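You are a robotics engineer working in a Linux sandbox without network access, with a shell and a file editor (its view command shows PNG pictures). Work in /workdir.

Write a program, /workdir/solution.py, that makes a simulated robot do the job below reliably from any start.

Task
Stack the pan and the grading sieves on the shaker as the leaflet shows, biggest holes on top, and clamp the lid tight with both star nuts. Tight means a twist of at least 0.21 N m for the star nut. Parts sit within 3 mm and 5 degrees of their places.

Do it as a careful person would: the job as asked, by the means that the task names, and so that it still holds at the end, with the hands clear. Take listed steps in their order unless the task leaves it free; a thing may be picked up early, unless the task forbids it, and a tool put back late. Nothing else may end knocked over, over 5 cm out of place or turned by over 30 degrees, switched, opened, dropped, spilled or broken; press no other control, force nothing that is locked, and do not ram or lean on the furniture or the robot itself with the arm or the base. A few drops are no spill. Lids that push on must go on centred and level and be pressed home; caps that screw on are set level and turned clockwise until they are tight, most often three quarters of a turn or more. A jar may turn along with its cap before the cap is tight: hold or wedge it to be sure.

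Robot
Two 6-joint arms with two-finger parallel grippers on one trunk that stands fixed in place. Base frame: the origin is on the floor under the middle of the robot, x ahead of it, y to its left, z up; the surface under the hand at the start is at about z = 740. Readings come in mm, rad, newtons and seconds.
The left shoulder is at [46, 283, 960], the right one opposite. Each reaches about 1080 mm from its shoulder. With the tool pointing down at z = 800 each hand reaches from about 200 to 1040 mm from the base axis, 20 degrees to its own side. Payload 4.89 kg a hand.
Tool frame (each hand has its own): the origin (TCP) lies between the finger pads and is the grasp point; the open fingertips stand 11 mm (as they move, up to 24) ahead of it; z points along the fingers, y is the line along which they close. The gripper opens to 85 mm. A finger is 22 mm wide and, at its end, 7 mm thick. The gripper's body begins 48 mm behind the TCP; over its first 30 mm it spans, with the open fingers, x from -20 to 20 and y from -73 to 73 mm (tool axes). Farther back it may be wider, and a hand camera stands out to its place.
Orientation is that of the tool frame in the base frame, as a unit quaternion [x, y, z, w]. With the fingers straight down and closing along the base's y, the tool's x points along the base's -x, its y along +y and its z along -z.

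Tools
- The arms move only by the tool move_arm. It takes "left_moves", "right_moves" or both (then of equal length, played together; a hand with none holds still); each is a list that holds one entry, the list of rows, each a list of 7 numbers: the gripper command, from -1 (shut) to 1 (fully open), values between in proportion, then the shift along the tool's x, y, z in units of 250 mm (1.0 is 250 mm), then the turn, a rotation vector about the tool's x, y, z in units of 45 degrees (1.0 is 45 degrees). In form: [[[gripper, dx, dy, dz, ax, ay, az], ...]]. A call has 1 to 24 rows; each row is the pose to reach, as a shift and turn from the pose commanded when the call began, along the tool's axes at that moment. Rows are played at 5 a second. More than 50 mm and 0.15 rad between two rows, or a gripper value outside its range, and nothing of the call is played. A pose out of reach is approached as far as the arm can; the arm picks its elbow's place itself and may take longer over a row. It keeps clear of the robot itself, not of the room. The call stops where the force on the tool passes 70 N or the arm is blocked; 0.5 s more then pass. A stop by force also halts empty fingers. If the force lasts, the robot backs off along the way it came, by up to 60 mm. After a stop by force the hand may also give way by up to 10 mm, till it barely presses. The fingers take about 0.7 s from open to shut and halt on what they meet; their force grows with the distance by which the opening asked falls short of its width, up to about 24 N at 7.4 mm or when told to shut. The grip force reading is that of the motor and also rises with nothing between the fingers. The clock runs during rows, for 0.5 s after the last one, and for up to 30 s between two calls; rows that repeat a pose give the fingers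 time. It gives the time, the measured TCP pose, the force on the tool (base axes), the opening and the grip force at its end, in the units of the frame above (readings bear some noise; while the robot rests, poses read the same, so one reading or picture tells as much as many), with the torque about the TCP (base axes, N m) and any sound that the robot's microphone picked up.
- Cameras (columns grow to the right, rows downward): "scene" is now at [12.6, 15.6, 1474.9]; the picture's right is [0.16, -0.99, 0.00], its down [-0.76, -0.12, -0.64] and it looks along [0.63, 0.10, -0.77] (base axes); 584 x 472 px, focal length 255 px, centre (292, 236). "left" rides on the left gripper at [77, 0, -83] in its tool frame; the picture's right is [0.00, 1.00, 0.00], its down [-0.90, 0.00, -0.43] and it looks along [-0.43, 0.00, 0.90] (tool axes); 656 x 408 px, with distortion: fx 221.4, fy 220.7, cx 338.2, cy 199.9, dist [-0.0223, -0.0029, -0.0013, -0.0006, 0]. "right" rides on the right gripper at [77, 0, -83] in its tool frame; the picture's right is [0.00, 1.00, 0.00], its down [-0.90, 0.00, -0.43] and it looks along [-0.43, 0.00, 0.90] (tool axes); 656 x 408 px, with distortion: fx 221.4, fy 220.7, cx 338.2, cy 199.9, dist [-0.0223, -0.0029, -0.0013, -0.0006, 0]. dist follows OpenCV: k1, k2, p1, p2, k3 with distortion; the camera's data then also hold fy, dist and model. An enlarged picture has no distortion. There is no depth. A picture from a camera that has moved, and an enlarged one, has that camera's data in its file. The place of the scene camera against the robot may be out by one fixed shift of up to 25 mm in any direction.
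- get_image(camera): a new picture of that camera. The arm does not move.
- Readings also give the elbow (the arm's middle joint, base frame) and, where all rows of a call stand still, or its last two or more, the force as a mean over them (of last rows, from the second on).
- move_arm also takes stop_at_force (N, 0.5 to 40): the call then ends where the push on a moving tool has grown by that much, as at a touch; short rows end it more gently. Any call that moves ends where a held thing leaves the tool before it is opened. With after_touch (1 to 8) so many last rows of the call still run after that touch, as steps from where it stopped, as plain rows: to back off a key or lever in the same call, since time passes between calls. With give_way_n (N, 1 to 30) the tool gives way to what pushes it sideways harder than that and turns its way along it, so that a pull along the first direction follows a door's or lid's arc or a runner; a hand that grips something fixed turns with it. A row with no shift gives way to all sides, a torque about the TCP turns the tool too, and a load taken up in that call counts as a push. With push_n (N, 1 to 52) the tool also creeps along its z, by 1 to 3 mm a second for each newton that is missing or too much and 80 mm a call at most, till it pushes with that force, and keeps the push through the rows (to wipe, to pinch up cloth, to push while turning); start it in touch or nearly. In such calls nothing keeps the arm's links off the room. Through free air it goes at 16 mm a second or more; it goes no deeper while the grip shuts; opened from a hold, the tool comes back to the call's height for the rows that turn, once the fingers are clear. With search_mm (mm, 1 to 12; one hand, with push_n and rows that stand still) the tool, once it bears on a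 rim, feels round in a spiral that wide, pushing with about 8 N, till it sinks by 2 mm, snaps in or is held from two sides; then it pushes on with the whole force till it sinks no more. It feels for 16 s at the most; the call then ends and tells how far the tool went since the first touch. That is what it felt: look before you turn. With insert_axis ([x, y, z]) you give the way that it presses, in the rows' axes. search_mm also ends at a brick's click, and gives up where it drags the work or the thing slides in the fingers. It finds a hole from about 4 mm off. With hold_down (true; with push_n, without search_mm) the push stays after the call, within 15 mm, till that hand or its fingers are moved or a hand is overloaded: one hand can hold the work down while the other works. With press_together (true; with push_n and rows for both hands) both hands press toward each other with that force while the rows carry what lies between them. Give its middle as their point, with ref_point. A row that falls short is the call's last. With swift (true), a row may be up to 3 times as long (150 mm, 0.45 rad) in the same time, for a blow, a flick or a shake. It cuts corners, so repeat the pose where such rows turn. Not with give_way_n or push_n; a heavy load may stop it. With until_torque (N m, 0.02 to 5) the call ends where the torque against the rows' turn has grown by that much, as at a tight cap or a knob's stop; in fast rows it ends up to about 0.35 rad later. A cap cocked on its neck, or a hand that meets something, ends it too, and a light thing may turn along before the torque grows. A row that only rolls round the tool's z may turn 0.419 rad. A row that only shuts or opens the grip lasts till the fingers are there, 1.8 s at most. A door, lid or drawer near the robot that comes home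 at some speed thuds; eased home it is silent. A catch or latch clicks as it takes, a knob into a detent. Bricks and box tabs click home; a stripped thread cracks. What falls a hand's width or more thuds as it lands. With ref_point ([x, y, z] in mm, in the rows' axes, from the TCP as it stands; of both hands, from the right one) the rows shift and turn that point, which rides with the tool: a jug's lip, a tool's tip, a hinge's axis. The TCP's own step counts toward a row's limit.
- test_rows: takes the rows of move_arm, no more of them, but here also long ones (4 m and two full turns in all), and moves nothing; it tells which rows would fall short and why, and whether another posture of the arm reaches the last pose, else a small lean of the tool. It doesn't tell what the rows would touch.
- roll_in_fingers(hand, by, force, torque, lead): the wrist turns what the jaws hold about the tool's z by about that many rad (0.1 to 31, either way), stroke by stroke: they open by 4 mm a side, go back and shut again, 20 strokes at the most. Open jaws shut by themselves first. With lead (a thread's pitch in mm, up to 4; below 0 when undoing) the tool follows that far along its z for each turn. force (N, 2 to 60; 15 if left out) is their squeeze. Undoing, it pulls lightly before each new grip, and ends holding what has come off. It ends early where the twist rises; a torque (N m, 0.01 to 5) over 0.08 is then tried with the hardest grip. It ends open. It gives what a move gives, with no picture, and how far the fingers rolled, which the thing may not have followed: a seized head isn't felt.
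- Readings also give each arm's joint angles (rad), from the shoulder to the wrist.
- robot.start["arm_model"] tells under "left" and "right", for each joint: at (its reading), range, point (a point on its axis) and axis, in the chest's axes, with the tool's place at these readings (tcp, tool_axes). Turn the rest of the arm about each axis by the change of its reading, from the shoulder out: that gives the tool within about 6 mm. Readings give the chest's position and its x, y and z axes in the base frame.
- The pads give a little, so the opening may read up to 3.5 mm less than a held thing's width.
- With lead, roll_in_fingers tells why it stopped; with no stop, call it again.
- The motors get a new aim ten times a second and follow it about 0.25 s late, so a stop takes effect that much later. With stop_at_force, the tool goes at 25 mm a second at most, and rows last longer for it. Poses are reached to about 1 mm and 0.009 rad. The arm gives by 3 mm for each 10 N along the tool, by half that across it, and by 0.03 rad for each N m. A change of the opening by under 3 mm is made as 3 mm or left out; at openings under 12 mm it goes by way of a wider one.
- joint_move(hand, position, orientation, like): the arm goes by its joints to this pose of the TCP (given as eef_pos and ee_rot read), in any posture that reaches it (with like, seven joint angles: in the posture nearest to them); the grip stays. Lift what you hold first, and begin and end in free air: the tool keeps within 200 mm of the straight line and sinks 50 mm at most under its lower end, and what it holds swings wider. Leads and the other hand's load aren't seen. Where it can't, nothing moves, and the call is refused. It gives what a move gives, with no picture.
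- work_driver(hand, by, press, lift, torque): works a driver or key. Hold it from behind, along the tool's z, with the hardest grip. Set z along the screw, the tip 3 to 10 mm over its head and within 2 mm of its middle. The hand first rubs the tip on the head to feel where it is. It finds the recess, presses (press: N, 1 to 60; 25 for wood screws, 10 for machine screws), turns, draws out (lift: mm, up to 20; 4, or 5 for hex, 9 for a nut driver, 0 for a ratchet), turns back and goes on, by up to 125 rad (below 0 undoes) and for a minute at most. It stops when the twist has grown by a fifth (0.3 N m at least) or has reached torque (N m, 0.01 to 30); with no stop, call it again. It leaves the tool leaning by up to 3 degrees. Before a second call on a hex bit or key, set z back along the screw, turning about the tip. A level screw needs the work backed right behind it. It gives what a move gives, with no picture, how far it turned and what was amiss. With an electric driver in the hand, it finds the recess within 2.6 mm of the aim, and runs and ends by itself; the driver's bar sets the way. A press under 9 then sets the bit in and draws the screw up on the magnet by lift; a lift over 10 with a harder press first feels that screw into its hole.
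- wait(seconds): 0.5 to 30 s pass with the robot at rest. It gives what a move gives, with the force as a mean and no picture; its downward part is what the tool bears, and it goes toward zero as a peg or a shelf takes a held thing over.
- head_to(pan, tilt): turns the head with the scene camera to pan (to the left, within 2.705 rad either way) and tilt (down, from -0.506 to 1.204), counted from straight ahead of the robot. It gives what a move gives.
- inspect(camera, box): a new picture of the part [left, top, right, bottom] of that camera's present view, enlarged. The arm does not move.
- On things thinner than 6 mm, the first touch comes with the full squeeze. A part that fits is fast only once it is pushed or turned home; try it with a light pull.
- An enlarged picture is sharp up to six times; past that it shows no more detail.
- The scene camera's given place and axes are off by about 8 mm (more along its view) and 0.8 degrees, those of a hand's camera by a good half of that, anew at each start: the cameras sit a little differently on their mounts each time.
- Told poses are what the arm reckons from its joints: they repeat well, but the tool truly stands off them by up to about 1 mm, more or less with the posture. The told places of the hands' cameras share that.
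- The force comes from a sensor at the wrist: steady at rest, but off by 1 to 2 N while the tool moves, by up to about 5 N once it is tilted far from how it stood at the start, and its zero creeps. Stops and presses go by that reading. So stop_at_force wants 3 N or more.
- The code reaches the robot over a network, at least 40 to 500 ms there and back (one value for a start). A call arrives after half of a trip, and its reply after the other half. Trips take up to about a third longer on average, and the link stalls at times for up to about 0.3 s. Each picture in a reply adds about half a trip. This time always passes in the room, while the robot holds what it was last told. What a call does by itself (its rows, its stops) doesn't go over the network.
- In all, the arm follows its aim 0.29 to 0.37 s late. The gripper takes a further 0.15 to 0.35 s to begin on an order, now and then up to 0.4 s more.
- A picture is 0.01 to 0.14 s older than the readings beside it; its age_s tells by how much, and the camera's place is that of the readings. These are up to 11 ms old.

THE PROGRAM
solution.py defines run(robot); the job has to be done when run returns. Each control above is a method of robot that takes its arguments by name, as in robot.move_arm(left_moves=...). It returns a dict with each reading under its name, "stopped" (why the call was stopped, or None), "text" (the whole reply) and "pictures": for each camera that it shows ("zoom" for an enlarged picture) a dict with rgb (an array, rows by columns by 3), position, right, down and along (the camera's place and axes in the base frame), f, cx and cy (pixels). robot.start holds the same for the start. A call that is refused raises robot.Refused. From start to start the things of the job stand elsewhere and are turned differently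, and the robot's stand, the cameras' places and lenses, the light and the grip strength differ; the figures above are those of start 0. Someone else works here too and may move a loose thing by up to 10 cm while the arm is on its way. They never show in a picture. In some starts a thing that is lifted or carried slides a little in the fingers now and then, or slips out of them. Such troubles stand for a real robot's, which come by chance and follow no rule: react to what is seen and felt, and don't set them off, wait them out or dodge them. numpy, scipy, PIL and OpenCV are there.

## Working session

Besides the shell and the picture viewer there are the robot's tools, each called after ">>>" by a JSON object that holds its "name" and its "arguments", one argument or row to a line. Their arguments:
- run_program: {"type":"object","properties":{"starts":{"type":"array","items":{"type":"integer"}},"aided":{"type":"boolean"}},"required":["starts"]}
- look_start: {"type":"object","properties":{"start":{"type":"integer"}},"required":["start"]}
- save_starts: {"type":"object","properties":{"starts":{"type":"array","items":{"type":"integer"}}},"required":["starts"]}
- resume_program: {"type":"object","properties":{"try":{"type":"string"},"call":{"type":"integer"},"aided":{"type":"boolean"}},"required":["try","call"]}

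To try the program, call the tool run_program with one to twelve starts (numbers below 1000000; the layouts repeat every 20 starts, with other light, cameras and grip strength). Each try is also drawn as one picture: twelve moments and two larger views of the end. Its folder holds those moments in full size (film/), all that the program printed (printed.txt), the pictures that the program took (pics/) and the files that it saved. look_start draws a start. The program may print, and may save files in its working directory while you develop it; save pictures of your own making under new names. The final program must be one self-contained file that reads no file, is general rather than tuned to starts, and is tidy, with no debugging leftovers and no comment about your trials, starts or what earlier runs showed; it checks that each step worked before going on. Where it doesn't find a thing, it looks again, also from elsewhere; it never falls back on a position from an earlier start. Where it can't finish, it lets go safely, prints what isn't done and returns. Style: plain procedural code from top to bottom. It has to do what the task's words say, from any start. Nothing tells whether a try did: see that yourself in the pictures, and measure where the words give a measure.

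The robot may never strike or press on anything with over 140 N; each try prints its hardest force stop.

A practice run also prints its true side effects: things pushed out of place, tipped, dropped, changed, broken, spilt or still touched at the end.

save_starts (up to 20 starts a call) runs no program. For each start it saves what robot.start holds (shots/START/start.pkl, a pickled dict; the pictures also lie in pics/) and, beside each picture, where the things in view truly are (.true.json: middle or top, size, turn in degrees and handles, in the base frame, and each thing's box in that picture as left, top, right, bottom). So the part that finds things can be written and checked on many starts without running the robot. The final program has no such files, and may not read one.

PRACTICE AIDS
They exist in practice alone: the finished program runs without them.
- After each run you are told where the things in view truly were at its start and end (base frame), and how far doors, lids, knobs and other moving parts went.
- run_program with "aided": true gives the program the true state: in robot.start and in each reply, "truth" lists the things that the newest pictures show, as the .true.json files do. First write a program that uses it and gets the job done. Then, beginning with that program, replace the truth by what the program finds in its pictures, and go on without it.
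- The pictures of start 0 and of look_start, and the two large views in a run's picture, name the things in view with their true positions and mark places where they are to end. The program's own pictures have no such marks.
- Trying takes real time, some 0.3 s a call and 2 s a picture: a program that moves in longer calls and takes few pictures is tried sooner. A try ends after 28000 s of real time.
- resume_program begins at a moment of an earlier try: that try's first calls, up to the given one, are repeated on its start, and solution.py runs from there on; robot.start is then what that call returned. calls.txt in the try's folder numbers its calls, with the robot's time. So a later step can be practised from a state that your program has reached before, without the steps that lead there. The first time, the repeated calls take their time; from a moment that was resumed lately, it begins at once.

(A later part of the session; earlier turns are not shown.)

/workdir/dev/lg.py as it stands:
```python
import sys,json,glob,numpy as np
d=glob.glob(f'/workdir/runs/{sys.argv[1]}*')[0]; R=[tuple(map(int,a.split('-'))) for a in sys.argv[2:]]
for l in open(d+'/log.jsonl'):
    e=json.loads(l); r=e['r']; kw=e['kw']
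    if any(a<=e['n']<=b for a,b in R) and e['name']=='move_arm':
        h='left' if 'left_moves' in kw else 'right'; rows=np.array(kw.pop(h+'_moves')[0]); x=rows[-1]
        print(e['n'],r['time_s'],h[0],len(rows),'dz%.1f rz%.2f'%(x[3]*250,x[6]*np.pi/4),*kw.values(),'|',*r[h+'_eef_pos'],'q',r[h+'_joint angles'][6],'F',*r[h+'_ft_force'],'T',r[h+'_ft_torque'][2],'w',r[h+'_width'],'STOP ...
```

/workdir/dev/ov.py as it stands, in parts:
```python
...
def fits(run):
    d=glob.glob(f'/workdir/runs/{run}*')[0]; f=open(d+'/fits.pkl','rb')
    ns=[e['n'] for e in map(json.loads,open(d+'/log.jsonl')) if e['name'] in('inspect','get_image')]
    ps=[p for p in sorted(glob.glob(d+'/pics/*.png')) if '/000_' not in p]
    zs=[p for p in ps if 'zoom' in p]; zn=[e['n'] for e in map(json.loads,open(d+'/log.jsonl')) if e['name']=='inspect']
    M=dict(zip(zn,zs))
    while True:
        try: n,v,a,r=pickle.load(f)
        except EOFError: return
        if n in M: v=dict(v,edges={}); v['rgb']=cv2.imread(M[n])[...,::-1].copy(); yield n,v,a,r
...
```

```bash
cd /workdir; sed -n '/> put_on ( pan)/,$p' runs/013_start5/trace.txt | cut -c1-190; grep "calibrate.*->" runs/013_start5/trace.txt | cut -c1-200; python3 dev/lg.py 013_start5 40-69 | cut -c1-140
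```

```text
  65.7 #33 > put_on ( pan)
  65.7 #33  best_grasp ( pan) -> (right <[ 478.5 -301.3  775.7] y-120.0 t0.0>)  
  75.9 #34  travel ( right <[ 478.5 -301.3  845.7] y-120.0 t0.0> 26) -> True  
  75.9 #35  assign () -> (pan red sieve) [('pan', 0.74), ('red sieve', 0.63)] 
  75.9 #36  fit_thing (pan) -> (<[ 523.  -321.2  740.8] y-0.0 t0.5> 0.83) TRUE [523.0, -321.0] [740.0, 774.0] y167.0 t0 
  75.9 #36  locate ( right pan) -> True  
  75.9 #36  best_grasp ( pan) -> (right <[ 479.8 -295.9  775.6] y-120.0 t0.5>)  
  85.5 #40  take ( right pan <[ 479.8 -295.9  775.6] y-120.0 t0.5>) -> True z 845.5 F [0.2, 0.6, -0.9] T -0.01 w 3.6 17.2 
  88.4 #41  travel ( right <[496.5  26.9 847.7] y-75.1 t0.0>) -> True  
  88.4 #42  fit_thing (pan) -> (<[545.   40.1 809.9] y44.9 t0.7> 0.62) TRUE [544.0, 40.0] [809.0, 846.0] y-149.0 t1 
  88.4 #42  fit_thing (pan) -> (<[546.9  39.5 808.4] y44.7 t0.5> 0.72) TRUE [544.0, 40.0] [809.0, 846.0] y-149.0 t1 
  88.4 #42  check_hold ( right) -> True <[-0.5 51.9 38.1] y-119.9 t0.7> 
  91.7 #44  fit_thing (pan) -> (<[670.1  39.  813.3] y45.2 t0.3> 0.66) TRUE [668.0, 39.0] [814.0, 851.0] y-148.0 t1 
  91.7 #44  check_hold ( right) -> True <[-0.8 52.1 38. ] y-119.9 t0.7> 
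  94.0 #46  ! stopped stopped in row 8 (right hand): the force on the tool changed by as much as was asked; the 
  96.3 #46  height_over ( right <[669.8  39.7 784.7] y44.9 t0.0>) -> 1.47  
  96.3 #46  height_over ( right <[669.8  39.7 784.7] y44.9 t0.0>) -> 1.47  
  99.8 #49  fit_thing (pan) -> (<[668.8  40.9 788.1] y44.7 t2.4> 0.72) TRUE [669.0, 40.0] [784.0, 825.0] y-149.0 t3 
  99.8 #49  sits_right ( right pan <[669.8  39.7 784.7] y44.9 t0.0>) -> False  
  99.8 #49  best_grasp ( pan) -> (right <[621.9  27.8 824.8] y-75.3 t2.4>)  
 102.2 #50  travel ( right <[621.9  27.8 894.8] y-75.3 t2.4> 26) -> True  
 102.2 #51  assign () -> (green sieve blue sieve pan) [('green sieve', 0.92), ('blue sieve', 0.86), ('pan', 0.25)] 
 102.2 #52  fit_thing (pan) -> (<[668.3  41.1 788.4] y44.7 t0.7> 0.65) TRUE [669.0, 40.0] [784.0, 825.0] y-149.0 t3 
 102.2 #52  fit_thing (pan) -> (<[662.4  46.8 803. ] y44.1 t8.1> 0.10) TRUE [669.0, 40.0] [784.0, 825.0] y-149.0 t3 
 102.2 #52  locate ( right pan) -> True  
 102.2 #52  best_grasp ( pan) -> (right <[620.3  28.5 824. ] y-75.3 t0.7>)  
 112.1 #56  take ( right pan <[620.3  28.5 824. ] y-75.3 t0.7>) -> True z 894.0 F [0.1, 1.5, -1.0] T -0.01 w 3.6 17.2 
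 114.0 #57  travel ( right <[496.5  26.9 847.7] y-75.1 t0.0>) -> True  
 114.0 #58  fit_thing (pan) -> (<[545.2  40.3 811.3] y44.9 t1.9> 0.65) TRUE [545.0, 39.0] [810.0, 848.0] y-148.0 t2 
 114.0 #58  check_hold ( right) -> True <[ 0.9 50.3 36.2] y-120.1 t2.0> 
 117.1 #60  fit_thing (pan) -> (<[670.3  39.9 813.5] y45.1 t0.7> 0.67) TRUE [670.0, 40.0] [813.0, 848.0] y-147.0 t1 
 117.1 #60  check_hold ( right) -> True <[ 0.4 50.4 35.7] y-120.0 t1.0> 
 119.4 #62  ! stopped stopped in row 7 (right hand): the force on the tool changed by as much as was asked; the 
 121.5 #62  height_over ( right <[669.8  39.7 784.7] y44.9 t0.0>) -> 2.43  
 121.5 #62  height_over ( right <[669.8  39.7 784.7] y44.9 t0.0>) -> 2.43  
 125.0 #65  fit_thing (pan) -> (<[668.8  38.5 777.2] y45.1 t2.5> 0.57) TRUE [670.0, 39.0] [775.0, 809.0] y-144.0 t0 
 125.0 #65  sits_right ( right pan <[669.8  39.7 784.7] y44.9 t0.0>) -> False  
 125.0 #65  best_grasp ( pan) -> (right <[635.2   2.  816.2] y-28.9 t42.5>)  
 129.0 #66  travel ( right <[635.2   2.  886.2] y-28.9 t42.5> 26) -> True  
 129.0 #67  assign () -> (pan first nut second nut) [('second nut', 0.52), ('first nut', 0.51), ('pan', 0.17)] 
 129.0 #68  fit_thing (pan) -> (<[669.8  39.5 776.6] y45.3 t0.8> 0.58) TRUE [670.0, 39.0] [775.0, 809.0] y-144.0 t0 
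 129.0 #68  fit_thing (pan) -> (<[669.9  39.5 776.4] y45.5 t0.8> 0.56) TRUE [670.0, 39.0] [775.0, 809.0] y-144.0 t0 
 129.0 #68  locate ( right pan) -> True  
  33.0 #18  calibrate ( left) -> ( ) bias [-0.1  0.5  0.2] corr [ 4.   1.3 11. ] [-4.1 -3.8 -2.2] shaker <[670.1  39.9 784.2] y-0.1 t0.0> cpu 3.4
  65.7 #33  calibrate ( right) -> ( ) bias [-1.  -0.7  0.3] corr [-0.7  4.2  0.3] [-4.3 -6.9  0. ] shaker <[669.8  39.7 784.7] y-0.1 t0.0> cpu 3.4
40 85.5 r 6 dz-70.0 rz0.00 | 479.3 -295.9 845.5 q 2.072 F 0.2 0.6 -0.9 T -0.01 w 3.6 
41 88.4 r 10 dz-2.8 rz-0.78 | 496.2 27.2 846.6 q 1.894 F 0.3 0.8 -0.8 T -0.01 w 3.6 
43 91.7 r 7 dz-5.3 rz-0.00 | 620.0 25.9 851.6 q 1.785 F -0.3 0.8 -0.5 T 0.0 w 3.6 
45 94.0 r 3 dz18.4 rz0.00 | 620.1 27.1 833.5 q 1.787 F 0.7 0.6 -0.2 T 0.01 w 3.6 
46 96.3 r 8 dz11.8 rz0.00 4 | 620.8 27.5 824.5 q 1.792 F 1.1 1.2 0.6 T 0.01 w 3.6 STOP
47 98.2 r 3 dz0.0 rz0.00 | 620.8 27.5 824.6 q 1.792 F -0.2 0.8 0.6 T 0.02 w 22.0 
48 99.8 r 3 dz-45.0 rz-0.00 | 620.5 27.2 869.8 q 1.792 F 0.6 0.5 -0.1 T -0.01 w 22.0 
50 102.2 r 3 dz-25.0 rz0.00 | 621.6 27.5 894.9 q 1.787 F -0.2 0.7 0.5 T 0.0 w 26.0 
53 105.5 r 3 dz40.9 rz0.00 | 620.4 29.1 853.8 q 1.798 F -0.4 0.5 0.7 T 0.01 w 26.0 
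54 108.0 r 8 dz29.8 rz0.00 5 | 620.6 28.3 824.1 q 1.806 F -0.4 0.3 0.2 T 0.02 w 26.0 
55 110.0 r 3 dz0.0 rz0.00 | 620.8 28.4 824.2 q 1.806 F 0.8 0.8 0.0 T -0.01 w 3.6 
56 112.1 r 6 dz-69.8 rz-0.01 | 619.9 29.0 894.0 q 1.801 F 0.1 1.5 -1.0 T -0.01 w 3.6 
57 114.0 r 5 dz47.9 rz-0.00 | 496.9 26.6 847.7 q 1.892 F 0.8 0.9 -1.1 T 0.0 w 3.6 
59 117.1 r 7 dz-2.0 rz-0.00 | 621.7 27.4 849.7 q 1.801 F 0.0 1.5 -1.2 T 0.0 w 3.6 
61 119.4 r 3 dz19.0 rz0.00 | 621.0 27.2 831.1 q 1.798 F -0.2 0.3 -1.1 T 0.01 w 3.6 
62 121.5 r 8 dz11.9 rz0.00 4 | 621.8 26.7 823.1 q 1.796 F 1.5 1.7 -1.9 T -0.02 w 3.6 STOP
63 123.5 r 3 dz0.0 rz0.00 | 621.8 26.7 823.4 q 1.796 F 0.1 1.3 0.4 T -0.01 w 22.0 
64 125.0 r 3 dz-45.0 rz-0.00 | 621.2 26.9 868.6 q 1.798 F -0.2 1.1 0.1 T -0.02 w 22.0 
66 129.0 r 11 dz-17.2 rz-0.76 | 634.8 3.1 886.6 q 1.061 F -1.8 2.8 1.8 T -0.16 w 26.0 
69 134.7 r 15 dz-91.5 rz-0.48 | 391.9 -482.0 1058.8 q -0.597 F 0.7 0.7 -0.2 T 0.0 w 26.0 
```

```bash
cd /workdir && sed -n '1,/> put_on ( blue/p' runs/013_start7/trace.txt | grep -v travel | cut -c1-190 | head -50
```

```text
   0.0 #0 new_job (<<run_path>._Log object at 0x7fd7911bd400>) ->   
   0.0 #0 > survey ()
   6.0 #4  > calibrate ( left)
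  10.9 #6   fit_thing (shaker) -> (<[672.1  47.  790.4] y0.0 t0.7> 1.00) <[676.  45. 784.] y0.0 t0.0> 
  14.8 #8   fit_thing (shaker) -> (<[670.7  46.3 791. ] y-0.3 t0.6> 0.98) <[678.1  41.  784. ] y0.0 t0.0> 
  19.4 #10   fit_thing (shaker) -> (<[672.1  37.5 794.1] y-0.2 t0.7> 0.97) <[676.7  31.3 784. ] y0.0 t0.0> 
  24.2 #12   fit_thing (shaker) -> (<[676.5  42.9 790.8] y0.0 t0.4> 1.00) <[678.1  43.5 784. ] y0.0 t0.0> 
  30.7 #15   fit_thing (shaker) -> (<[662.6  46.  785.9] y-0.0 t0.3> 0.99) <[664.5  45.9 784. ] y0.0 t0.0> 
  36.0 #17   fit_thing (shaker) -> (<[663.6  35.7 791.2] y-0.0 t0.2> 1.00) <[662.6  37.  784. ] y0.0 t0.0> 
  36.0 #18  calibrate ( left) -> ( ) bias [-0.5  0.1 -0. ] corr [-6.3 -1.1  6.9] [ 4.8 -5.1  7. ] shaker <[670.3  39.3 784.5] y-0.1 t0.0> cpu 3.3
  36.0 #18  > calibrate ( right)
  46.6 #21   fit_thing (shaker) -> (<[680.1  47.4 780.2] y0.3 t1.2> 1.00) <[676.3  45.3 784.5] y0.0 t0.0> 
  50.5 #23   fit_thing (shaker) -> (<[675.9  48.9 785. ] y0.4 t0.8> 0.97) <[677.1  50.4 784.5] y0.0 t0.0> 
  55.1 #25   fit_thing (shaker) -> (<[666.7  45.8 776.6] y0.2 t0.7> 0.92) <[663.9  42.9 784.5] y0.0 t0.0> 
  60.0 #27   fit_thing (shaker) -> (<[672.6  47.4 776.9] y-0.0 t0.5> 0.99) <[672.7  45.8 784.5] y0.0 t0.0> 
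  66.6 #30   fit_thing (shaker) -> (<[682.7  36.2 781.5] y0.0 t0.9> 1.00) <[678.6  35.4 784.5] y0.0 t0.0> 
  71.8 #32   fit_thing (shaker) -> (<[669.4  27.6 777.2] y0.1 t0.8> 1.00) <[670.7  27.2 784.5] y0.0 t0.0> 
  71.8 #33  calibrate ( right) -> ( ) bias [ 0.7 -1.7  0.4] corr [ -0.   -4.2 -10.1] [ 5.1 -3.8 -9.8] shaker <[670.6  39.6 784.3] y0.1 t0.0> cpu 3.5
  71.8 #33  assign () -> (blue sieve yellow sieve green sieve black sieve pan red sieve lid first nut second nut) [('first nut', 1.07), ('red sieve', 0.84), ('yellow sieve', 0.97), ('lid', 0
  71.8 #33 survey () -> None {'blue sieve': '[780.6 210.6]', 'yellow sieve': '[426.6 423.6]', 'green sieve': '[ 567.6 -182.4]', 'black sieve': '[474.6   3.6]', 'pan': '[ 552.6 -338.4]', 'red
  71.8 #33 > put_on ( pan)
  71.8 #33  best_grasp ( pan) -> (right <[ 517.3 -303.1  775.3] y-135.0 t0.0>)  
  82.3 #35  assign () -> (pan green sieve) [('green sieve', 0.76), ('pan', 0.77)] 
  82.3 #36  fit_thing (pan) -> (<[ 550.6 -326.5  740.4] y-0.0 t0.5> 0.76) TRUE [550.0, -326.0] [740.0, 774.0] y-99.0 t0 
  82.3 #36  locate ( right pan) -> True  
  82.3 #36  best_grasp ( pan) -> (right <[ 515.4 -290.9  775.2] y-135.0 t0.5>)  
  85.9 #38  ! stopped stopped in row 4 (right hand): the force on the tool changed by as much as was asked; the 
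  89.6 #39  take ( right pan <[ 515.4 -290.9  775.2] y-135.0 t0.5>) -> False z 845.2 F [-0.1, -0.5, -0.4] T -0.03 w 26.5 0.0 
  89.6 #39  best_grasp ( pan) -> (right <[ 507.4 -301.2  775.3] y-120.0 t0.5>)  
  91.5 #41  assign () -> (green sieve pan) [('green sieve', 0.76), ('pan', 0.65)] 
  91.5 #42  fit_thing (pan) -> (<[ 484.9 -295.9  740.8] y0.0 t0.2> 0.91) TRUE [484.0, -295.0] [740.0, 774.0] y-99.0 t0 
  91.5 #42  locate ( right pan) -> True  
  91.5 #42  best_grasp ( pan) -> (right <[ 441.7 -270.9  776. ] y-120.0 t0.2>)  
  91.5 #42  best_grasp ( pan) -> (right <[ 441.7 -270.9  776. ] y-120.0 t0.2>)  
  95.3 #44  assign () -> (pan green sieve) [('green sieve', 0.66), ('pan', 0.71)] 
  95.3 #45  fit_thing (pan) -> (<[ 484.6 -295.7  740.7] y0.0 t0.5> 0.75) TRUE [484.0, -295.0] [740.0, 774.0] y-99.0 t0 
  95.3 #45  locate ( right pan) -> True  
  95.3 #45  best_grasp ( pan) -> (right <[ 441.3 -270.5  775.6] y-120.0 t0.5>)  
 106.2 #49  take ( right pan <[ 441.3 -270.5  775.6] y-120.0 t0.5>) -> True z 845.2 F [0.3, 0.2, -1.1] T -0.03 w 3.5 28.5 
 109.1 #51  fit_thing (pan) -> (<[543.9  41.1 808.1] y45.6 t0.2> 0.65) TRUE [543.0, 41.0] [807.0, 843.0] y-53.0 t1 
 109.1 #51  check_hold ( right) -> True <[ 1.  50.2 39. ] y-120.2 t0.3> 
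 112.5 #53  fit_thing (pan) -> (<[670.9  39.3 812.8] y44.9 t1.1> 0.53) TRUE [670.0, 39.0] [812.0, 848.0] y-53.0 t1 
 112.5 #53  fit_thing (pan) -> (<[670.9  39.1 812.9] y44.9 t0.8> 0.57) TRUE [670.0, 39.0] [812.0, 848.0] y-53.0 t1 
 112.5 #53  check_hold ( right) -> True <[ 0.7 50.7 39.4] y-120.0 t0.5> 
 118.0 #55  height_over ( right <[670.6  39.6 784.3] y45.0 t0.0>) -> -0.03  
 118.0 #55  height_over ( right <[670.6  39.6 784.3] y45.0 t0.0>) -> -0.03  
 121.8 #58  fit_thing (pan) -> (<[670.5  40.1 784.8] y44.9 t0.8> 0.65) TRUE [670.0, 40.0] [784.0, 818.0] y-53.0 t0 
 121.8 #58  sits_right ( right pan <[670.6  39.6 784.3] y45.0 t0.0>) -> True  
 121.8 #58 put_on ( pan) -> (right stack)  cpu 3.1
 121.8 #58 > put_on ( blue sieve)
```

```bash
cd /workdir/dev && python3 ov.py 013_start5 42 44 49 60 65 68; cd ..; for d in runs/01[23]*; do echo $d $(grep -E "height_over" $d/trace.txt | awk '{print $2, $NF}' | uniq | awk '{printf "%s ", $2}'); done
```

```text
runs/012_start1 1.86 0.37 -0.56 -0.14 -0.11 -0.60 0.92 0.68 0.87
runs/012_start11 0.27 0.17 0.01 0.50 -0.13 -0.20 0.20 -0.18 0.26
runs/012_start3 3.95 -1.42 -0.32 0.07 -0.17 -0.03 -0.71 0.83
runs/012_start4 0.03 0.37 -0.35 5.39 4.43 -23.57 -0.30 -0.57 -0.58 4.54 1.14 0.44
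runs/013_start10 2.67 0.50 0.17 -0.41 0.30 1.46 0.48 0.33 0.33
runs/013_start12 2.38 0.64 0.08 0.55 0.63 0.12 24.69 1.16 0.41 0.64
runs/013_start13 2.78 0.14 0.11 -0.07 0.06 1.37 0.42 0.33 0.68
runs/013_start14 2.56 -0.77 -0.45 -0.25 -0.20 -0.40 0.25 0.38 0.22
runs/013_start2 1.93 0.03 -1.08 -0.17 -0.04 -0.99 0.54 0.21 0.14
runs/013_start3 3.00 -0.26 -0.44 -0.40 -0.44 -0.84 0.50 0.88 -0.11
runs/013_start4 -0.33 -0.39 -0.34 0.18 -0.75 -0.81 0.80 0.74
runs/013_start5 1.47 2.43
runs/013_start6 2.52 0.41 -0.22 -0.08 -0.64 0.24 0.08 0.52 0.74
runs/013_start7 -0.03 -0.79 -1.02 -0.99 -0.37 -0.73 12.26 12.20 -15.80 12.07 11.85 -16.15 11.42 10.77 -17.23 12.01 11.95 -16.05 12.49 12.50 -15.50 12.66 12.20 -15.80 11.22 -66.88
runs/013_start8 0.03 0.41 -0.95 0.15 -0.17 0.10 0.68 0.21 0.61
runs/013_start9 3.40 -0.19 0.27 0.40 -0.10 -0.60 -0.19 0.87 0.42 0.29
```

View /tmp/a.png

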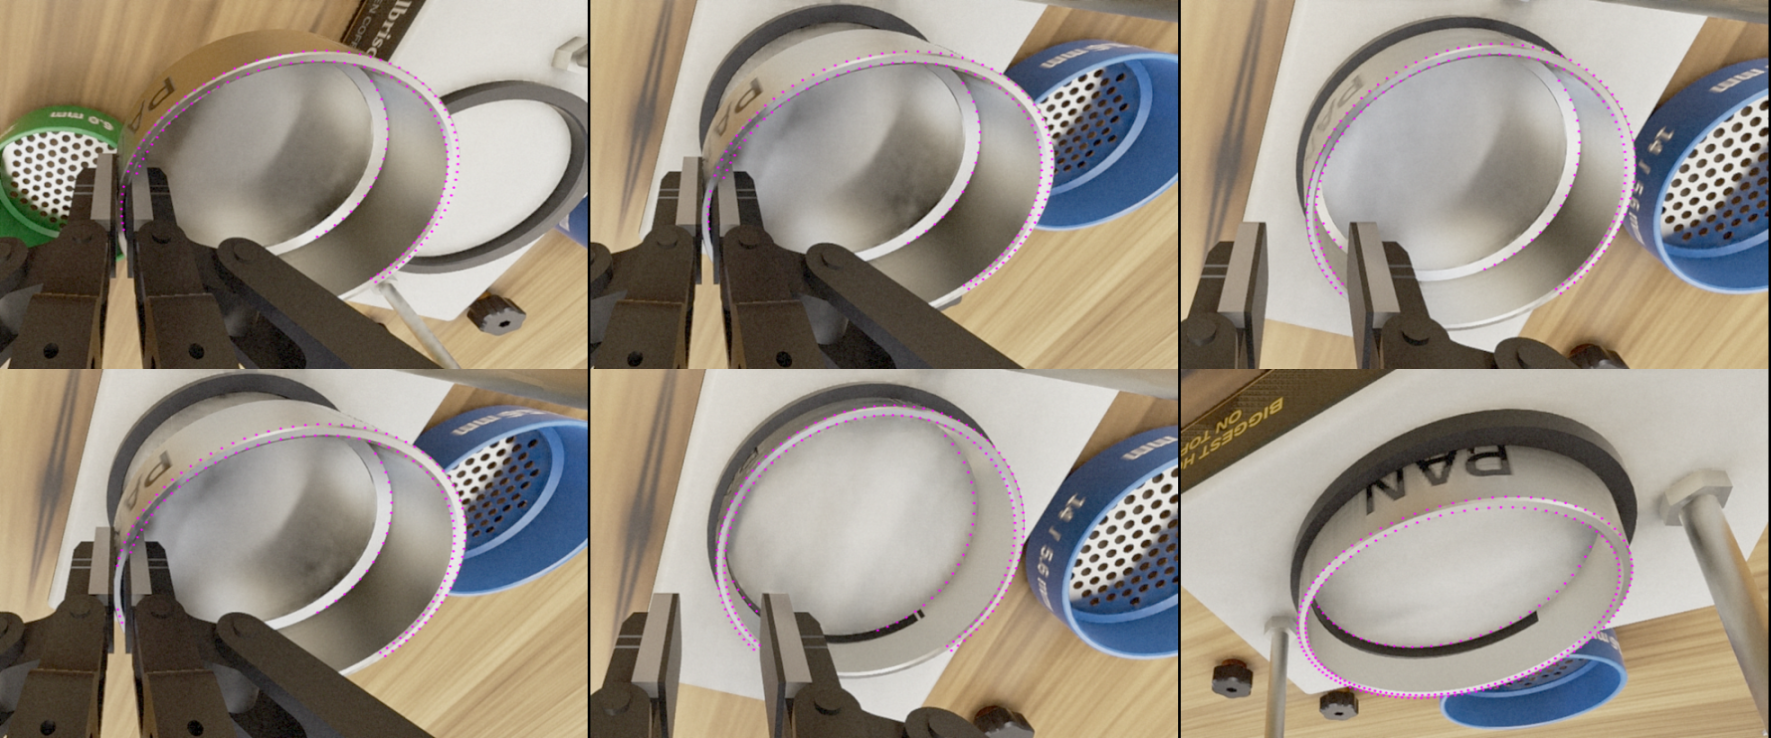

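```bash
cd /workdir; for d in runs/01[123]*; do n=$(grep -m1 height_over $d/trace.txt | awk '{print substr($2,2)}'); b=$(basename $d); echo "$b $(grep -m1 height_over $d/trace.txt | awk '{print $NF}') | $(python3 dev/lg.py $b/ $n-$n | cut -d'|' -f2) | $(grep -B6 -m1 height_over $d/trace.txt | grep fit_thing | tail -1 | sed 's/.*-> (//' | cut -c1-100) | $(grep -B1 -m1 sits_right $d/trace.txt | head -1 | sed 's/.*TRUE//')"; done 2>&1 | cut -c1-250; grep -h "take (" runs/013_start*/trace.txt | grep "lid" | awk '{print $NF}' | tr '\n' ' '
```

```text
Traceback (most recent call last):
  File "/workdir/dev/lg.py", line 3, in <module>
    for l in open(d+'/log.jsonl'):
             ~~~~^^^^^^^^^^^^^^^^
FileNotFoundError: [Errno 2] No such file or directory: '/workdir/runs/011_start0/film/log.jsonl'
011_start0 2.17 |  | <[670.9  90.3 811.9] y45.1 t0.3> 0.70) TRUE [669.0, 91.0] [813.0, 849.0] y107.0 t1  |  [670.0, 90.0] [784.0, 818.0] y107.0 t0 
Traceback (most recent call last):
  File "/workdir/dev/lg.py", line 3, in <module>
    for l in open(d+'/log.jsonl'):
             ~~~~^^^^^^^^^^^^^^^^
FileNotFoundError: [Errno 2] No such file or directory: '/workdir/runs/012_start1/film/log.jsonl'
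012_start1 1.86 |  | <[718.7 139.7 813.1] y30.1 t0.2> 0.71) TRUE [718.0, 139.0] [813.0, 849.0] y87.0 t1  |  [720.0, 140.0] [784.0, 818.0] y84.0 t0 
Traceback (most recent call last):
  File "/workdir/dev/lg.py", line 3, in <module>
    for l in open(d+'/log.jsonl'):
             ~~~~^^^^^^^^^^^^^^^^
FileNotFoundError: [Errno 2] No such file or directory: '/workdir/runs/012_start11/film/log.jsonl'
012_start11 0.27 |  | <[724.5  89.2 811.1] y44.7 t1.8> 0.56) TRUE [722.0, 90.0] [812.0, 848.0] y-8.0 t1  |  [720.0, 90.0] [784.0, 818.0] y-8.0 t0 
Traceback (most recent call last):
  File "/workdir/dev/lg.py", line 3, in <module>
    for l in open(d+'/log.jsonl'):
             ~~~~^^^^^^^^^^^^^^^^
FileNotFoundError: [Errno 2] No such file or directory: '/workdir/runs/012_start3/film/log.jsonl'
012_start3 3.95 |  | <[819.7  38.4 809.6] y59.6 t0.7> 0.66) TRUE [818.0, 39.0] [812.0, 847.0] y-29.0 t1  |  [819.0, 40.0] [784.0, 818.0] y-30.0 t0 
Traceback (most recent call last):
  File "/workdir/dev/lg.py", line 3, in <module>
    for l in open(d+'/log.jsonl'):
             ~~~~^^^^^^^^^^^^^^^^
FileNotFoundError: [Errno 2] No such file or directory: '/workdir/runs/012_start4/film/log.jsonl'
012_start4 0.03 |  | <[671.2  89.5 810.8] y59.9 t0.9> 0.69) TRUE [671.0, 90.0] [811.0, 847.0] y-108.0 t1  |  [670.0, 90.0] [784.0, 818.0] y-107.0 t0 
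Traceback (most recent call last):
  File "/workdir/dev/lg.py", line 3, in <module>
    for l in open(d+'/log.jsonl'):
             ~~~~^^^^^^^^^^^^^^^^
FileNotFoundError: [Errno 2] No such file or directory: '/workdir/runs/013_start10/film/log.jsonl'
013_start10 2.67 |  | <[770.   88.1 813.2] y59.9 t0.5> 0.63) TRUE [768.0, 88.0] [813.0, 850.0] y75.0 t1  |  [770.0, 90.0] [784.0, 818.0] y76.0 t0 
Traceback (most recent call last):
  File "/workdir/dev/lg.py", line 3, in <module>
    for l in open(d+'/log.jsonl'):
             ~~~~^^^^^^^^^^^^^^^^
FileNotFoundError: [Errno 2] No such file or directory: '/workdir/runs/013_start12/film/log.jsonl'
013_start12 2.38 |  | <[672.1  39.4 812.1] y60.0 t0.6> 0.57) TRUE [670.0, 40.0] [813.0, 849.0] y-58.0 t1  |  [670.0, 40.0] [784.0, 818.0] y-58.0 t0 
Traceback (most recent call last):
  File "/workdir/dev/lg.py", line 3, in <module>
    for l in open(d+'/log.jsonl'):
             ~~~~^^^^^^^^^^^^^^^^
FileNotFoundError: [Errno 2] No such file or directory: '/workdir/runs/013_start13/film/log.jsonl'
013_start13 2.78 |  | <[771.3 -11.8 811.5] y59.7 t0.8> 0.62) TRUE [770.0, -11.0] [812.0, 848.0] y62.0 t1  |  [770.0, -10.0] [784.0, 818.0] y54.0 t0 
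Traceback (most recent call last):
  File "/workdir/dev/lg.py", line 3, in <module>
    for l in open(d+'/log.jsonl'):
             ~~~~^^^^^^^^^^^^^^^^
FileNotFoundError: [Errno 2] No such file or directory: '/workdir/runs/013_start14/film/log.jsonl'
013_start14 2.56 |  | <[772.   89.6 813.6] y44.8 t1.2> 0.62) TRUE [771.0, 90.0] [814.0, 848.0] y10.0 t0  |  [769.0, 90.0] [784.0, 818.0] y10.0 t0 
Traceback (most recent call last):
  File "/workdir/dev/lg.py", line 3, in <module>
    for l in open(d+'/log.jsonl'):
             ~~~~^^^^^^^^^^^^^^^^
FileNotFoundError: [Errno 2] No such file or directory: '/workdir/runs/013_start2/film/log.jsonl'
013_start2 1.93 |  | <[771.2  40.5 812. ] y45.1 t0.2> 0.60) TRUE [770.0, 39.0] [813.0, 849.0] y-126.0 t1  |  [770.0, 40.0] [784.0, 818.0] y-126.0 t0 
Traceback (most recent call last):
  File "/workdir/dev/lg.py", line 3, in <module>
    for l in open(d+'/log.jsonl'):
             ~~~~^^^^^^^^^^^^^^^^
FileNotFoundError: [Errno 2] No such file or directory: '/workdir/runs/013_start3/film/log.jsonl'
013_start3 3.00 |  | <[819.   40.4 810.7] y60.0 t0.3> 0.72) TRUE [819.0, 40.0] [811.0, 847.0] y-29.0 t1  |  [820.0, 40.0] [784.0, 818.0] y-29.0 t0 
Traceback (most recent call last):
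  File "/workdir/dev/lg.py", line 3, in <module>
    for l in open(d+'/log.jsonl'):
             ~~~~^^^^^^^^^^^^^^^^
FileNotFoundError: [Errno 2] No such file or directory: '/workdir/runs/013_start4/film/log.jsonl'
013_start4 -0.33 |  | <[670.8  89.8 811. ] y60.2 t1.1> 0.70) TRUE [670.0, 90.0] [812.0, 848.0] y-106.0 t1  |  [670.0, 90.0] [784.0, 818.0] y-107.0 t0 
Traceback (most recent call last):
  File "/workdir/dev/lg.py", line 3, in <module>
    for l in open(d+'/log.jsonl'):
             ~~~~^^^^^^^^^^^^^^^^
FileNotFoundError: [Errno 2] No such file or directory: '/workdir/runs/013_start5/film/log.jsonl'
013_start5 1.47 |  | <[670.1  39.  813.3] y45.2 t0.3> 0.66) TRUE [668.0, 39.0] [814.0, 851.0] y-148.0 t1  |  [669.0, 40.0] [784.0, 825.0] y-149.0 t3 
Traceback (most recent call last):
  File "/workdir/dev/lg.py", line 3, in <module>
    for l in open(d+'/log.jsonl'):
             ~~~~^^^^^^^^^^^^^^^^
FileNotFoundError: [Errno 2] No such file or directory: '/workdir/runs/013_start6/film/log.jsonl'
013_start6 2.52 |  | <[670.4 -60.4 813. ] y59.9 t1.0> 0.63) TRUE [670.0, -60.0] [813.0, 849.0] y-31.0 t0  |  [670.0, -60.0] [784.0, 818.0] y-31.0 t0 
Traceback (most recent call last):
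  File "/workdir/dev/lg.py", line 3, in <module>
    for l in open(d+'/log.jsonl'):
             ~~~~^^^^^^^^^^^^^^^^
FileNotFoundError: [Errno 2] No such file or directory: '/workdir/runs/013_start7/film/log.jsonl'
013_start7 -0.03 |  | <[670.9  39.1 812.9] y44.9 t0.8> 0.57) TRUE [670.0, 39.0] [812.0, 848.0] y-53.0 t1  |  [670.0, 40.0] [784.0, 818.0] y-53.0 t0 
Traceback (most recent call last):
  File "/workdir/dev/lg.py", line 3, in <module>
    for l in open(d+'/log.jsonl'):
             ~~~~^^^^^^^^^^^^^^^^
FileNotFoundError: [Errno 2] No such file or directory: '/workdir/runs/013_start8/film/log.jsonl'
013_start8 0.03 |  | <[671.2  87.8 810.9] y59.6 t0.8> 0.60) TRUE [669.0, 88.0] [811.0, 848.0] y-179.0 t1  |  [670.0, 89.0] [784.0, 818.0] y-178.0 t0 
Traceback (most recent call last):
  File "/workdir/dev/lg.py", line 3, in <module>
    for l in open(d+'/log.jsonl'):
             ~~~~^^^^^^^^^^^^^^^^
FileNotFoundError: [Errno 2] No such file or directory: '/workdir/runs/013_start9/film/log.jsonl'
013_start9 3.40 |  | <[769.7 138.9 812.4] y59.8 t0.5> 0.74) TRUE [768.0, 141.0] [813.0, 848.0] y-121.0 t1  |  [770.0, 139.0] [784.0, 818.0] y-121.0 t0 
28.8 32.1 32.2 39.9 36.0 30.9 34.7 19.7 25.5 42.9 24.7 25.6 44.7 
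```

```bash
cd /workdir; sed -n '/> put_on ( red/,$p' runs/013_start7/trace.txt | cut -c1-175 | head -60
```

```text
 219.8 #107 > put_on ( red sieve)
 219.8 #107  best_grasp ( red sieve) -> (right <[ 749.3 -357.4  775.3] y-60.0 t0.0>)  
 228.0 #109  travel ( right <[ 749.3 -357.4  845.3] y-60.0 t0.0> 26) -> True  
 228.0 #110  assign () -> (red sieve) [('red sieve', 0.86)] 
 228.0 #111  fit_thing (red sieve) -> (<[ 783.5 -323.   740.5] y-0.2 t0.4> 0.93) TRUE [784.0, -323.0] [740.0, 774.0] y-169.0 t0 
 228.0 #111  locate ( right red sieve) -> True  
 228.0 #111  best_grasp ( red sieve) -> (right <[ 739.9 -347.7  775.4] y-60.2 t0.4>)  
 239.1 #115  take ( right red sieve <[ 739.9 -347.7  775.4] y-60.2 t0.4>) -> True z 844.8 F [-0.1, 0.0, -1.7] T -0.03 w 3.5 28.0 
 243.1 #116  travel ( right <[497.3  26.5 959.3] y-75.0 t0.0>) -> True  
 243.1 #117  fit_thing (red sieve) -> (<[545.3  40.3 922.6] y-14.7 t0.6> 0.68) TRUE [544.0, 40.0] [923.0, 957.0] y177.0 t0 
 243.1 #117  check_hold ( right) -> True <[ 0.1 50.4 35.7] y-60.0 t0.6> 
 246.5 #119  fit_thing (red sieve) -> (<[672.1  39.3 923.8] y-15.1 t0.4> 0.78) TRUE [671.0, 40.0] [924.0, 959.0] y176.0 t1 
 246.5 #119  check_hold ( right) -> True <[-0.2 50.8 36.2] y-60.0 t0.7> 
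 251.8 #121  height_over ( right <[670.6  39.6 896.3] y-15.0 t0.0>) -> -0.37  
 251.8 #121  height_over ( right <[670.6  39.6 896.3] y-15.0 t0.0>) -> -0.37  
 255.7 #124  fit_thing (red sieve) -> (<[669.7  39.7 897. ] y-15.2 t0.3> 0.86) TRUE [669.0, 40.0] [896.0, 930.0] y176.0 t0 
 255.7 #124  sits_right ( right red sieve <[670.6  39.6 896.3] y-15.0 t0.0>) -> True  
 255.7 #124 put_on ( red sieve) -> (right stack)  cpu 1.7
 255.7 #124 > put_on ( black sieve)
 255.7 #124  best_grasp ( black sieve) -> (right <[525.9  19.5 775.3] y-75.0 t0.0>)  
 259.5 #125  travel ( right <[525.9  19.5 845.3] y-75.0 t0.0> 26) -> True  
 259.5 #126  assign () -> (black sieve) [('black sieve', 0.71)] 
 259.5 #127  fit_thing (black sieve) -> (<[478.5   6.  741. ] y0.0 t0.3> 0.74) TRUE [478.0, 6.0] [740.0, 774.0] y-4.0 t0 
 259.5 #127  locate ( right black sieve) -> True  
 259.5 #127  best_grasp ( black sieve) -> (right <[526.9  19.1 775.8] y-75.0 t0.3>)  
 270.4 #131  take ( right black sieve <[526.9  19.1 775.8] y-75.0 t0.3>) -> True z 846.2 F [0.3, -0.3, -1.3] T -0.03 w 3.5 28.1 
 272.7 #132  travel ( right <[595.6  39.5 987.3] y-90.0 t0.0>) -> True  
 272.7 #133  fit_thing (black sieve) -> (<[545.4  38.6 951.3] y-15.0 t0.4> 0.77) TRUE [545.0, 39.0] [952.0, 986.0] y-19.0 t0 
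 272.7 #133  check_hold ( right) -> True <[ -0.4 -50.3  35.8] y-75.1 t0.5> 
 276.2 #135  fit_thing (black sieve) -> (<[671.   39.6 952.3] y-15.0 t0.8> 0.65) TRUE [671.0, 40.0] [952.0, 988.0] y-19.0 t1 
 276.2 #135  check_hold ( right) -> True <[ -0.4 -50.4  36. ] y-75.1 t0.8> 
 281.6 #137  height_over ( right <[670.6  39.6 924.3] y-15.0 t0.0>) -> -0.73  
 281.6 #137  height_over ( right <[670.6  39.6 924.3] y-15.0 t0.0>) -> -0.73  
 285.9 #140  fit_thing (black sieve) -> (<[674.   39.5 925.2] y-15.0 t7.7> 0.55) TRUE [678.0, 42.0] [920.0, 970.0] y-18.0 t6 
 285.9 #140  sits_right ( right black sieve <[670.6  39.6 924.3] y-15.0 t0.0>) -> False  
 285.9 #140  best_grasp ( black sieve) -> (right <[628.2  42.2 965.5] y-90.0 t7.7>)  
 289.2 #141  travel ( right <[ 628.2   42.2 1035.5] y-90.0 t7.7> 26) -> True  
 289.2 #142  assign () -> (black sieve) [('black sieve', 0.6)] 
 289.2 #143  fit_thing (black sieve) -> (<[677.9  42.9 926.1] y-15.0 t0.7> 0.44) TRUE [678.0, 42.0] [920.0, 970.0] y-18.0 t6 
 289.2 #143  fit_thing (black sieve) -> (<[676.3  41.5 928.4] y-18.0 t5.9> 0.83) TRUE [678.0, 42.0] [920.0, 970.0] y-18.0 t6 
 289.2 #143  locate ( right black sieve) -> True  
 289.2 #143  best_grasp ( black sieve) -> (right <[630.   45.6 967.9] y-93.0 t5.9>)  
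 300.4 #147  take ( right black sieve <[630.   45.6 967.9] y-93.0 t5.9>) -> True z 1037.7 F [-0.3, 0.3, -1.4] T -0.01 w 4.1 28.2 
 302.7 #148  travel ( right <[497.3  52.4 987.3] y-105.0 t0.0>) -> True  
 302.7 #149  fit_thing (black sieve) -> (<[547.3  39.1 950. ] y-29.4 t1.1> 0.77) TRUE [546.0, 40.0] [951.0, 986.0] y-28.0 t0 
 302.7 #149  check_hold ( right) -> True <[ 0.3 51.1 36.3] y-75.1 t0.9> 
 306.1 #151  fit_thing (black sieve) -> (<[670.5  39.5 952.6] y-29.9 t0.3> 0.75) TRUE [669.0, 40.0] [953.0, 989.0] y-29.0 t1 
 306.1 #151  check_hold ( right) -> True <[ 0.2 51.4 36.7] y-75.1 t1.0> 
 308.7 #153  ! stopped stopped in row 3 (right hand): the force on the tool changed by as much as was asked; the 
 310.2 #153  height_over ( right <[670.6  39.6 924.3] y-30.0 t0.0>) -> 12.26  
 310.2 #154  ! text ["right joints allow a turn about the tool's z of: [0.698, -5.411]", 'the right tool went since the first touch: [0.6, 2.3, -0.3]']
 328.4 #154  height_over ( right <[670.6  39.6 924.3] y-30.0 t0.0>) -> 12.20  
 328.4 #154  height_over ( right <[670.6  39.6 952.3] y-30.0 t0.0>) -> -15.80  
 332.1 #157  fit_thing (black sieve) -> (<[670.3  38.3 952.9] y-29.7 t2.4> 0.72) TRUE [669.0, 40.0] [952.0, 991.0] y-29.0 t2 
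 332.1 #157  check_hold ( right) -> True <[-0.8 51.8 36.5] y-75.1 t3.1> 
 334.8 #159  ! stopped stopped in row 3 (right hand): the force on the tool changed by as much as was asked; the 
 336.2 #159  height_over ( right <[670.6  39.6 924.3] y-30.0 t0.0>) -> 12.07  
 336.2 #160  ! text ["right joints allow a turn about the tool's z of: [0.698, -5.236]", 'the right tool went since the first touch: [2.3, -0.1, -0.2]']
 353.9 #160  height_over ( right <[670.6  39.6 924.3] y-30.0 t0.0>) -> 11.85  
 353.9 #160  height_over ( right <[670.6  39.6 952.3] y-30.0 t0.0>) -> -16.15  
```

```bash
cd /workdir; sed -i "s|d=glob.glob(f'/workdir/runs/{sys.argv\[1\]}\*')\[0\]|d=sorted(glob.glob(f'/workdir/runs/{sys.argv[1]}*'))[0]|" dev/lg.py; sed -i "s|d=glob.glob(f'/workdir/runs/{run}\*')\[0\]|d=sorted(glob.glob(f'/workdir/runs/{run}*'))[0]|" dev/ov.py
cat > dev/tr.py <<'E'
import sys,json,glob
d=sorted(glob.glob(f'/workdir/runs/{sys.argv[1]}*'))[0]; N=list(map(int,sys.argv[2:]))
for l in open(d+'/log.jsonl'):
    e=json.loads(l)
    if e['n'] in N: print(e['n'],' | '.join('%s %d %d z%d-%d y%d t%d'%(t['name'].split()[-1],*t['centre'][:2],*t['foot_top_z'],t['yaw'],t['tilt']) for t in e['r'].get('truth') or [] if 'tilt' in t))
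E
python3 dev/lg.py 013_start7 134-141; python3 dev/tr.py 013_start7 124 133 135 137 138 139 140 142 143 149 151; cd dev; python3 ov.py 013_start7 124 135 140 143 149 151; cd ..; for d in runs/01[123]*; do n=$(grep -m1 height_over $d/trace.txt | awk '{print substr($2,2)}'); b=$(basename $d); echo "$b $(grep -m1 height_over $d/trace.txt | awk '{print $NF}') | $(python3 dev/lg.py $b $n-$n | cut -d'|' -f2)"; done
```

```text
134 276.2 r 7 dz-0.8 rz-0.00 | 720.9 39.4 987.7 q 2.011 F -0.1 -0.2 -0.9 T -0.01 w 3.5 
136 278.8 r 3 dz16.6 rz-0.00 | 720.2 40.4 972.0 q 2.016 F 0.1 0.0 -0.7 T -0.01 w 3.5 
137 281.6 r 8 dz12.4 rz-0.00 4 | 720.6 40.1 960.1 q 2.014 F 0.4 -0.2 1.0 T -0.02 w 3.5 
138 284.2 r 3 dz0.0 rz0.00 | 721.3 39.7 963.5 q 2.014 F 0.3 -0.2 0.4 T -0.01 w 21.9 
139 285.9 r 3 dz-45.0 rz-0.00 | 720.2 39.7 1004.5 q 2.014 F -0.1 0.2 -0.3 T -0.04 w 21.9 
141 289.2 r 5 dz-32.2 rz-0.00 | 628.1 41.8 1035.6 q 2.072 F 0.1 0.3 0.3 T -0.02 w 25.9 
124 pan 670 40 z784-818 y-53 t0 | sieve 670 40 z812-846 y111 t0 | sieve 670 40 z840-874 y-33 t0 | sieve 670 40 z868-902 y-15 t0 | sieve 669 40 z896-930 y176 t0 | sieve 478 6 z740-774 y-4 t0 | lid 591 242 z740-781 y102 t0 | nut 797 50 z740-760 y-107 t0 | nut 779 -168 z740-760 y-54 t0
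133 pan 670 40 z784-818 y-53 t0 | sieve 670 40 z812-846 y111 t0 | sieve 670 40 z840-874 y-33 t0 | sieve 670 40 z868-902 y-15 t0 | sieve 669 40 z896-930 y176 t0 | sieve 545 39 z952-986 y-19 t0 | lid 591 242 z740-781 y102 t0 | nut 797 50 z740-760 y-107 t0 | nut 779 -168 z740-760 y-54 t0
135 pan 670 40 z784-818 y-53 t0 | sieve 670 40 z812-846 y111 t0 | sieve 670 40 z840-874 y-33 t0 | sieve 670 40 z868-902 y-15 t0 | sieve 669 40 z896-930 y176 t0 | sieve 671 40 z952-988 y-19 t1 | lid 591 242 z740-781 y102 t0 | nut 797 50 z740-760 y-107 t0 | nut 779 -168 z740-760 y-54 t0
137 pan 670 40 z784-819 y-53 t0 | sieve 670 40 z812-846 y111 t0 | sieve 670 40 z840-875 y-33 t0 | sieve 670 40 z868-903 y-15 t0 | sieve 670 40 z896-931 y176 t0 | sieve 671 40 z924-959 y-19 t0 | lid 591 242 z740-781 y102 t0 | nut 797 50 z740-760 y-107 t0 | nut 779 -168 z740-760 y-54 t0
138 pan 663 37 z782-829 y-56 t6 | sieve 666 38 z810-857 y124 t6 | sieve 669 39 z837-886 y-32 t6 | sieve 672 40 z865-914 y-15 t6 | sieve 674 41 z893-942 y172 t6 | sieve 678 42 z920-970 y-18 t6 | lid 591 242 z740-781 y102 t0 | nut 797 50 z740-760 y-107 t0 | nut 779 -168 z740-760 y-54 t0
139 pan 663 37 z782-829 y-56 t6 | sieve 666 38 z810-857 y124 t6 | sieve 669 39 z837-886 y-32 t6 | sieve 672 40 z865-914 y-15 t6 | sieve 674 41 z893-942 y172 t6 | sieve 678 42 z920-970 y-18 t6 | lid 591 242 z740-781 y102 t0 | nut 797 50 z740-760 y-107 t0 | nut 779 -168 z740-760 y-54 t0
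140 pan 663 37 z782-829 y-56 t6 | sieve 666 38 z810-857 y124 t6 | sieve 669 39 z837-886 y-32 t6 | sieve 672 40 z865-914 y-15 t6 | sieve 674 41 z893-942 y172 t6 | sieve 678 42 z920-970 y-18 t6 | lid 591 242 z740-781 y102 t0 | nut 797 50 z740-760 y-107 t0 | nut 779 -168 z740-760 y-54 t0
142 pan 663 37 z782-829 y-56 t6 | sieve 666 38 z810-857 y124 t6 | sieve 669 39 z837-886 y-32 t6 | sieve 672 40 z865-914 y-15 t6 | sieve 674 41 z893-942 y172 t6 | sieve 678 42 z920-970 y-18 t6 | lid 591 242 z740-781 y102 t0 | nut 797 50 z740-760 y-107 t0 | nut 779 -168 z740-760 y-54 t0
143 pan 663 37 z782-829 y-56 t6 | sieve 666 38 z810-857 y124 t6 | sieve 669 39 z837-886 y-32 t6 | sieve 672 40 z865-914 y-15 t6 | sieve 674 41 z893-942 y172 t6 | sieve 678 42 z920-970 y-18 t6 | lid 591 242 z740-781 y102 t0 | nut 797 50 z740-760 y-107 t0 | nut 779 -168 z740-760 y-54 t0
149 pan 663 37 z782-829 y-56 t6 | sieve 666 38 z810-857 y124 t6 | sieve 669 39 z837-886 y-32 t6 | sieve 672 40 z865-914 y-15 t6 | sieve 675 42 z893-941 y173 t6 | sieve 546 40 z951-986 y-28 t0 | lid 591 242 z740-781 y102 t0 | nut 797 50 z740-760 y-107 t0 | nut 779 -168 z740-760 y-54 t0
151 pan 663 37 z782-829 y-56 t6 | sieve 666 38 z810-857 y124 t6 | sieve 669 39 z837-886 y-32 t6 | sieve 672 40 z865-914 y-15 t6 | sieve 675 42 z893-941 y173 t6 | sieve 669 40 z953-989 y-29 t1 | lid 591 242 z740-781 y102 t0 | nut 797 50 z740-760 y-107 t0 | nut 779 -168 z740-760 y-54 t0
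011_start0 2.17 |  621.4 76.8 824.5 q 1.854 F -0.1 0.0 -0.8 T -0.01 w 3.5 STOP
012_start1 1.86 |  671.9 126.9 821.8 q 1.869 F 0.1 -0.7 -1.3 T -0.04 w 3.6 STOP
012_start11 0.27 |  672.3 77.7 820.5 q 1.815 F 0.1 0.0 1.3 T 0.03 w 4.0 STOP
012_start3 3.95 |  768.0 27.0 825.8 q 1.703 F 0.3 0.2 0.3 T 0.0 w 4.2 STOP
012_start4 0.03 |  622.4 76.1 819.5 q 1.855 F -0.6 -0.2 2.4 T -0.02 w 3.6 
013_start10 2.67 |  721.4 76.0 824.7 q 1.785 F -0.5 -0.5 -1.7 T 0.01 w 4.0 STOP
013_start12 2.38 |  622.1 26.4 823.2 q 1.784 F 1.0 0.2 -1.3 T -0.02 w 3.6 STOP
013_start13 2.78 |  721.0 -23.3 824.8 q 1.674 F 0.5 0.1 -0.9 T 0.04 w 4.0 STOP
013_start14 2.56 |  720.7 78.1 825.2 q 1.789 F 0.1 0.4 -1.9 T -0.02 w 4.0 STOP
013_start2 1.93 |  721.5 26.8 823.1 q 1.733 F 1.0 1.0 -0.3 T 0.05 w 3.5 STOP
013_start3 3.00 |  770.3 27.3 823.6 q 1.709 F 2.3 0.6 -0.6 T -0.02 w 4.2 STOP
013_start4 -0.33 |  622.7 76.3 818.6 q 1.862 F -0.5 0.1 0.6 T 0.02 w 4.0 STOP
013_start5 1.47 |  620.8 27.5 824.5 q 1.792 F 1.1 1.2 0.6 T 0.01 w 3.6 STOP
013_start6 2.52 |  620.4 -72.7 824.0 q 1.658 F 0.3 0.1 -1.5 T -0.01 w 4.0 STOP
013_start7 -0.03 |  622.2 26.1 823.5 q 1.796 F 1.1 0.7 2.9 T 0.01 w 3.5 
013_start8 0.03 |  621.8 75.9 820.6 q 1.848 F 0.4 0.3 2.8 T 0.05 w 3.8 
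013_start9 3.40 |  721.6 126.0 823.9 q 1.845 F 1.3 -0.1 -0.6 T -0.03 w 4.0 STOP
```

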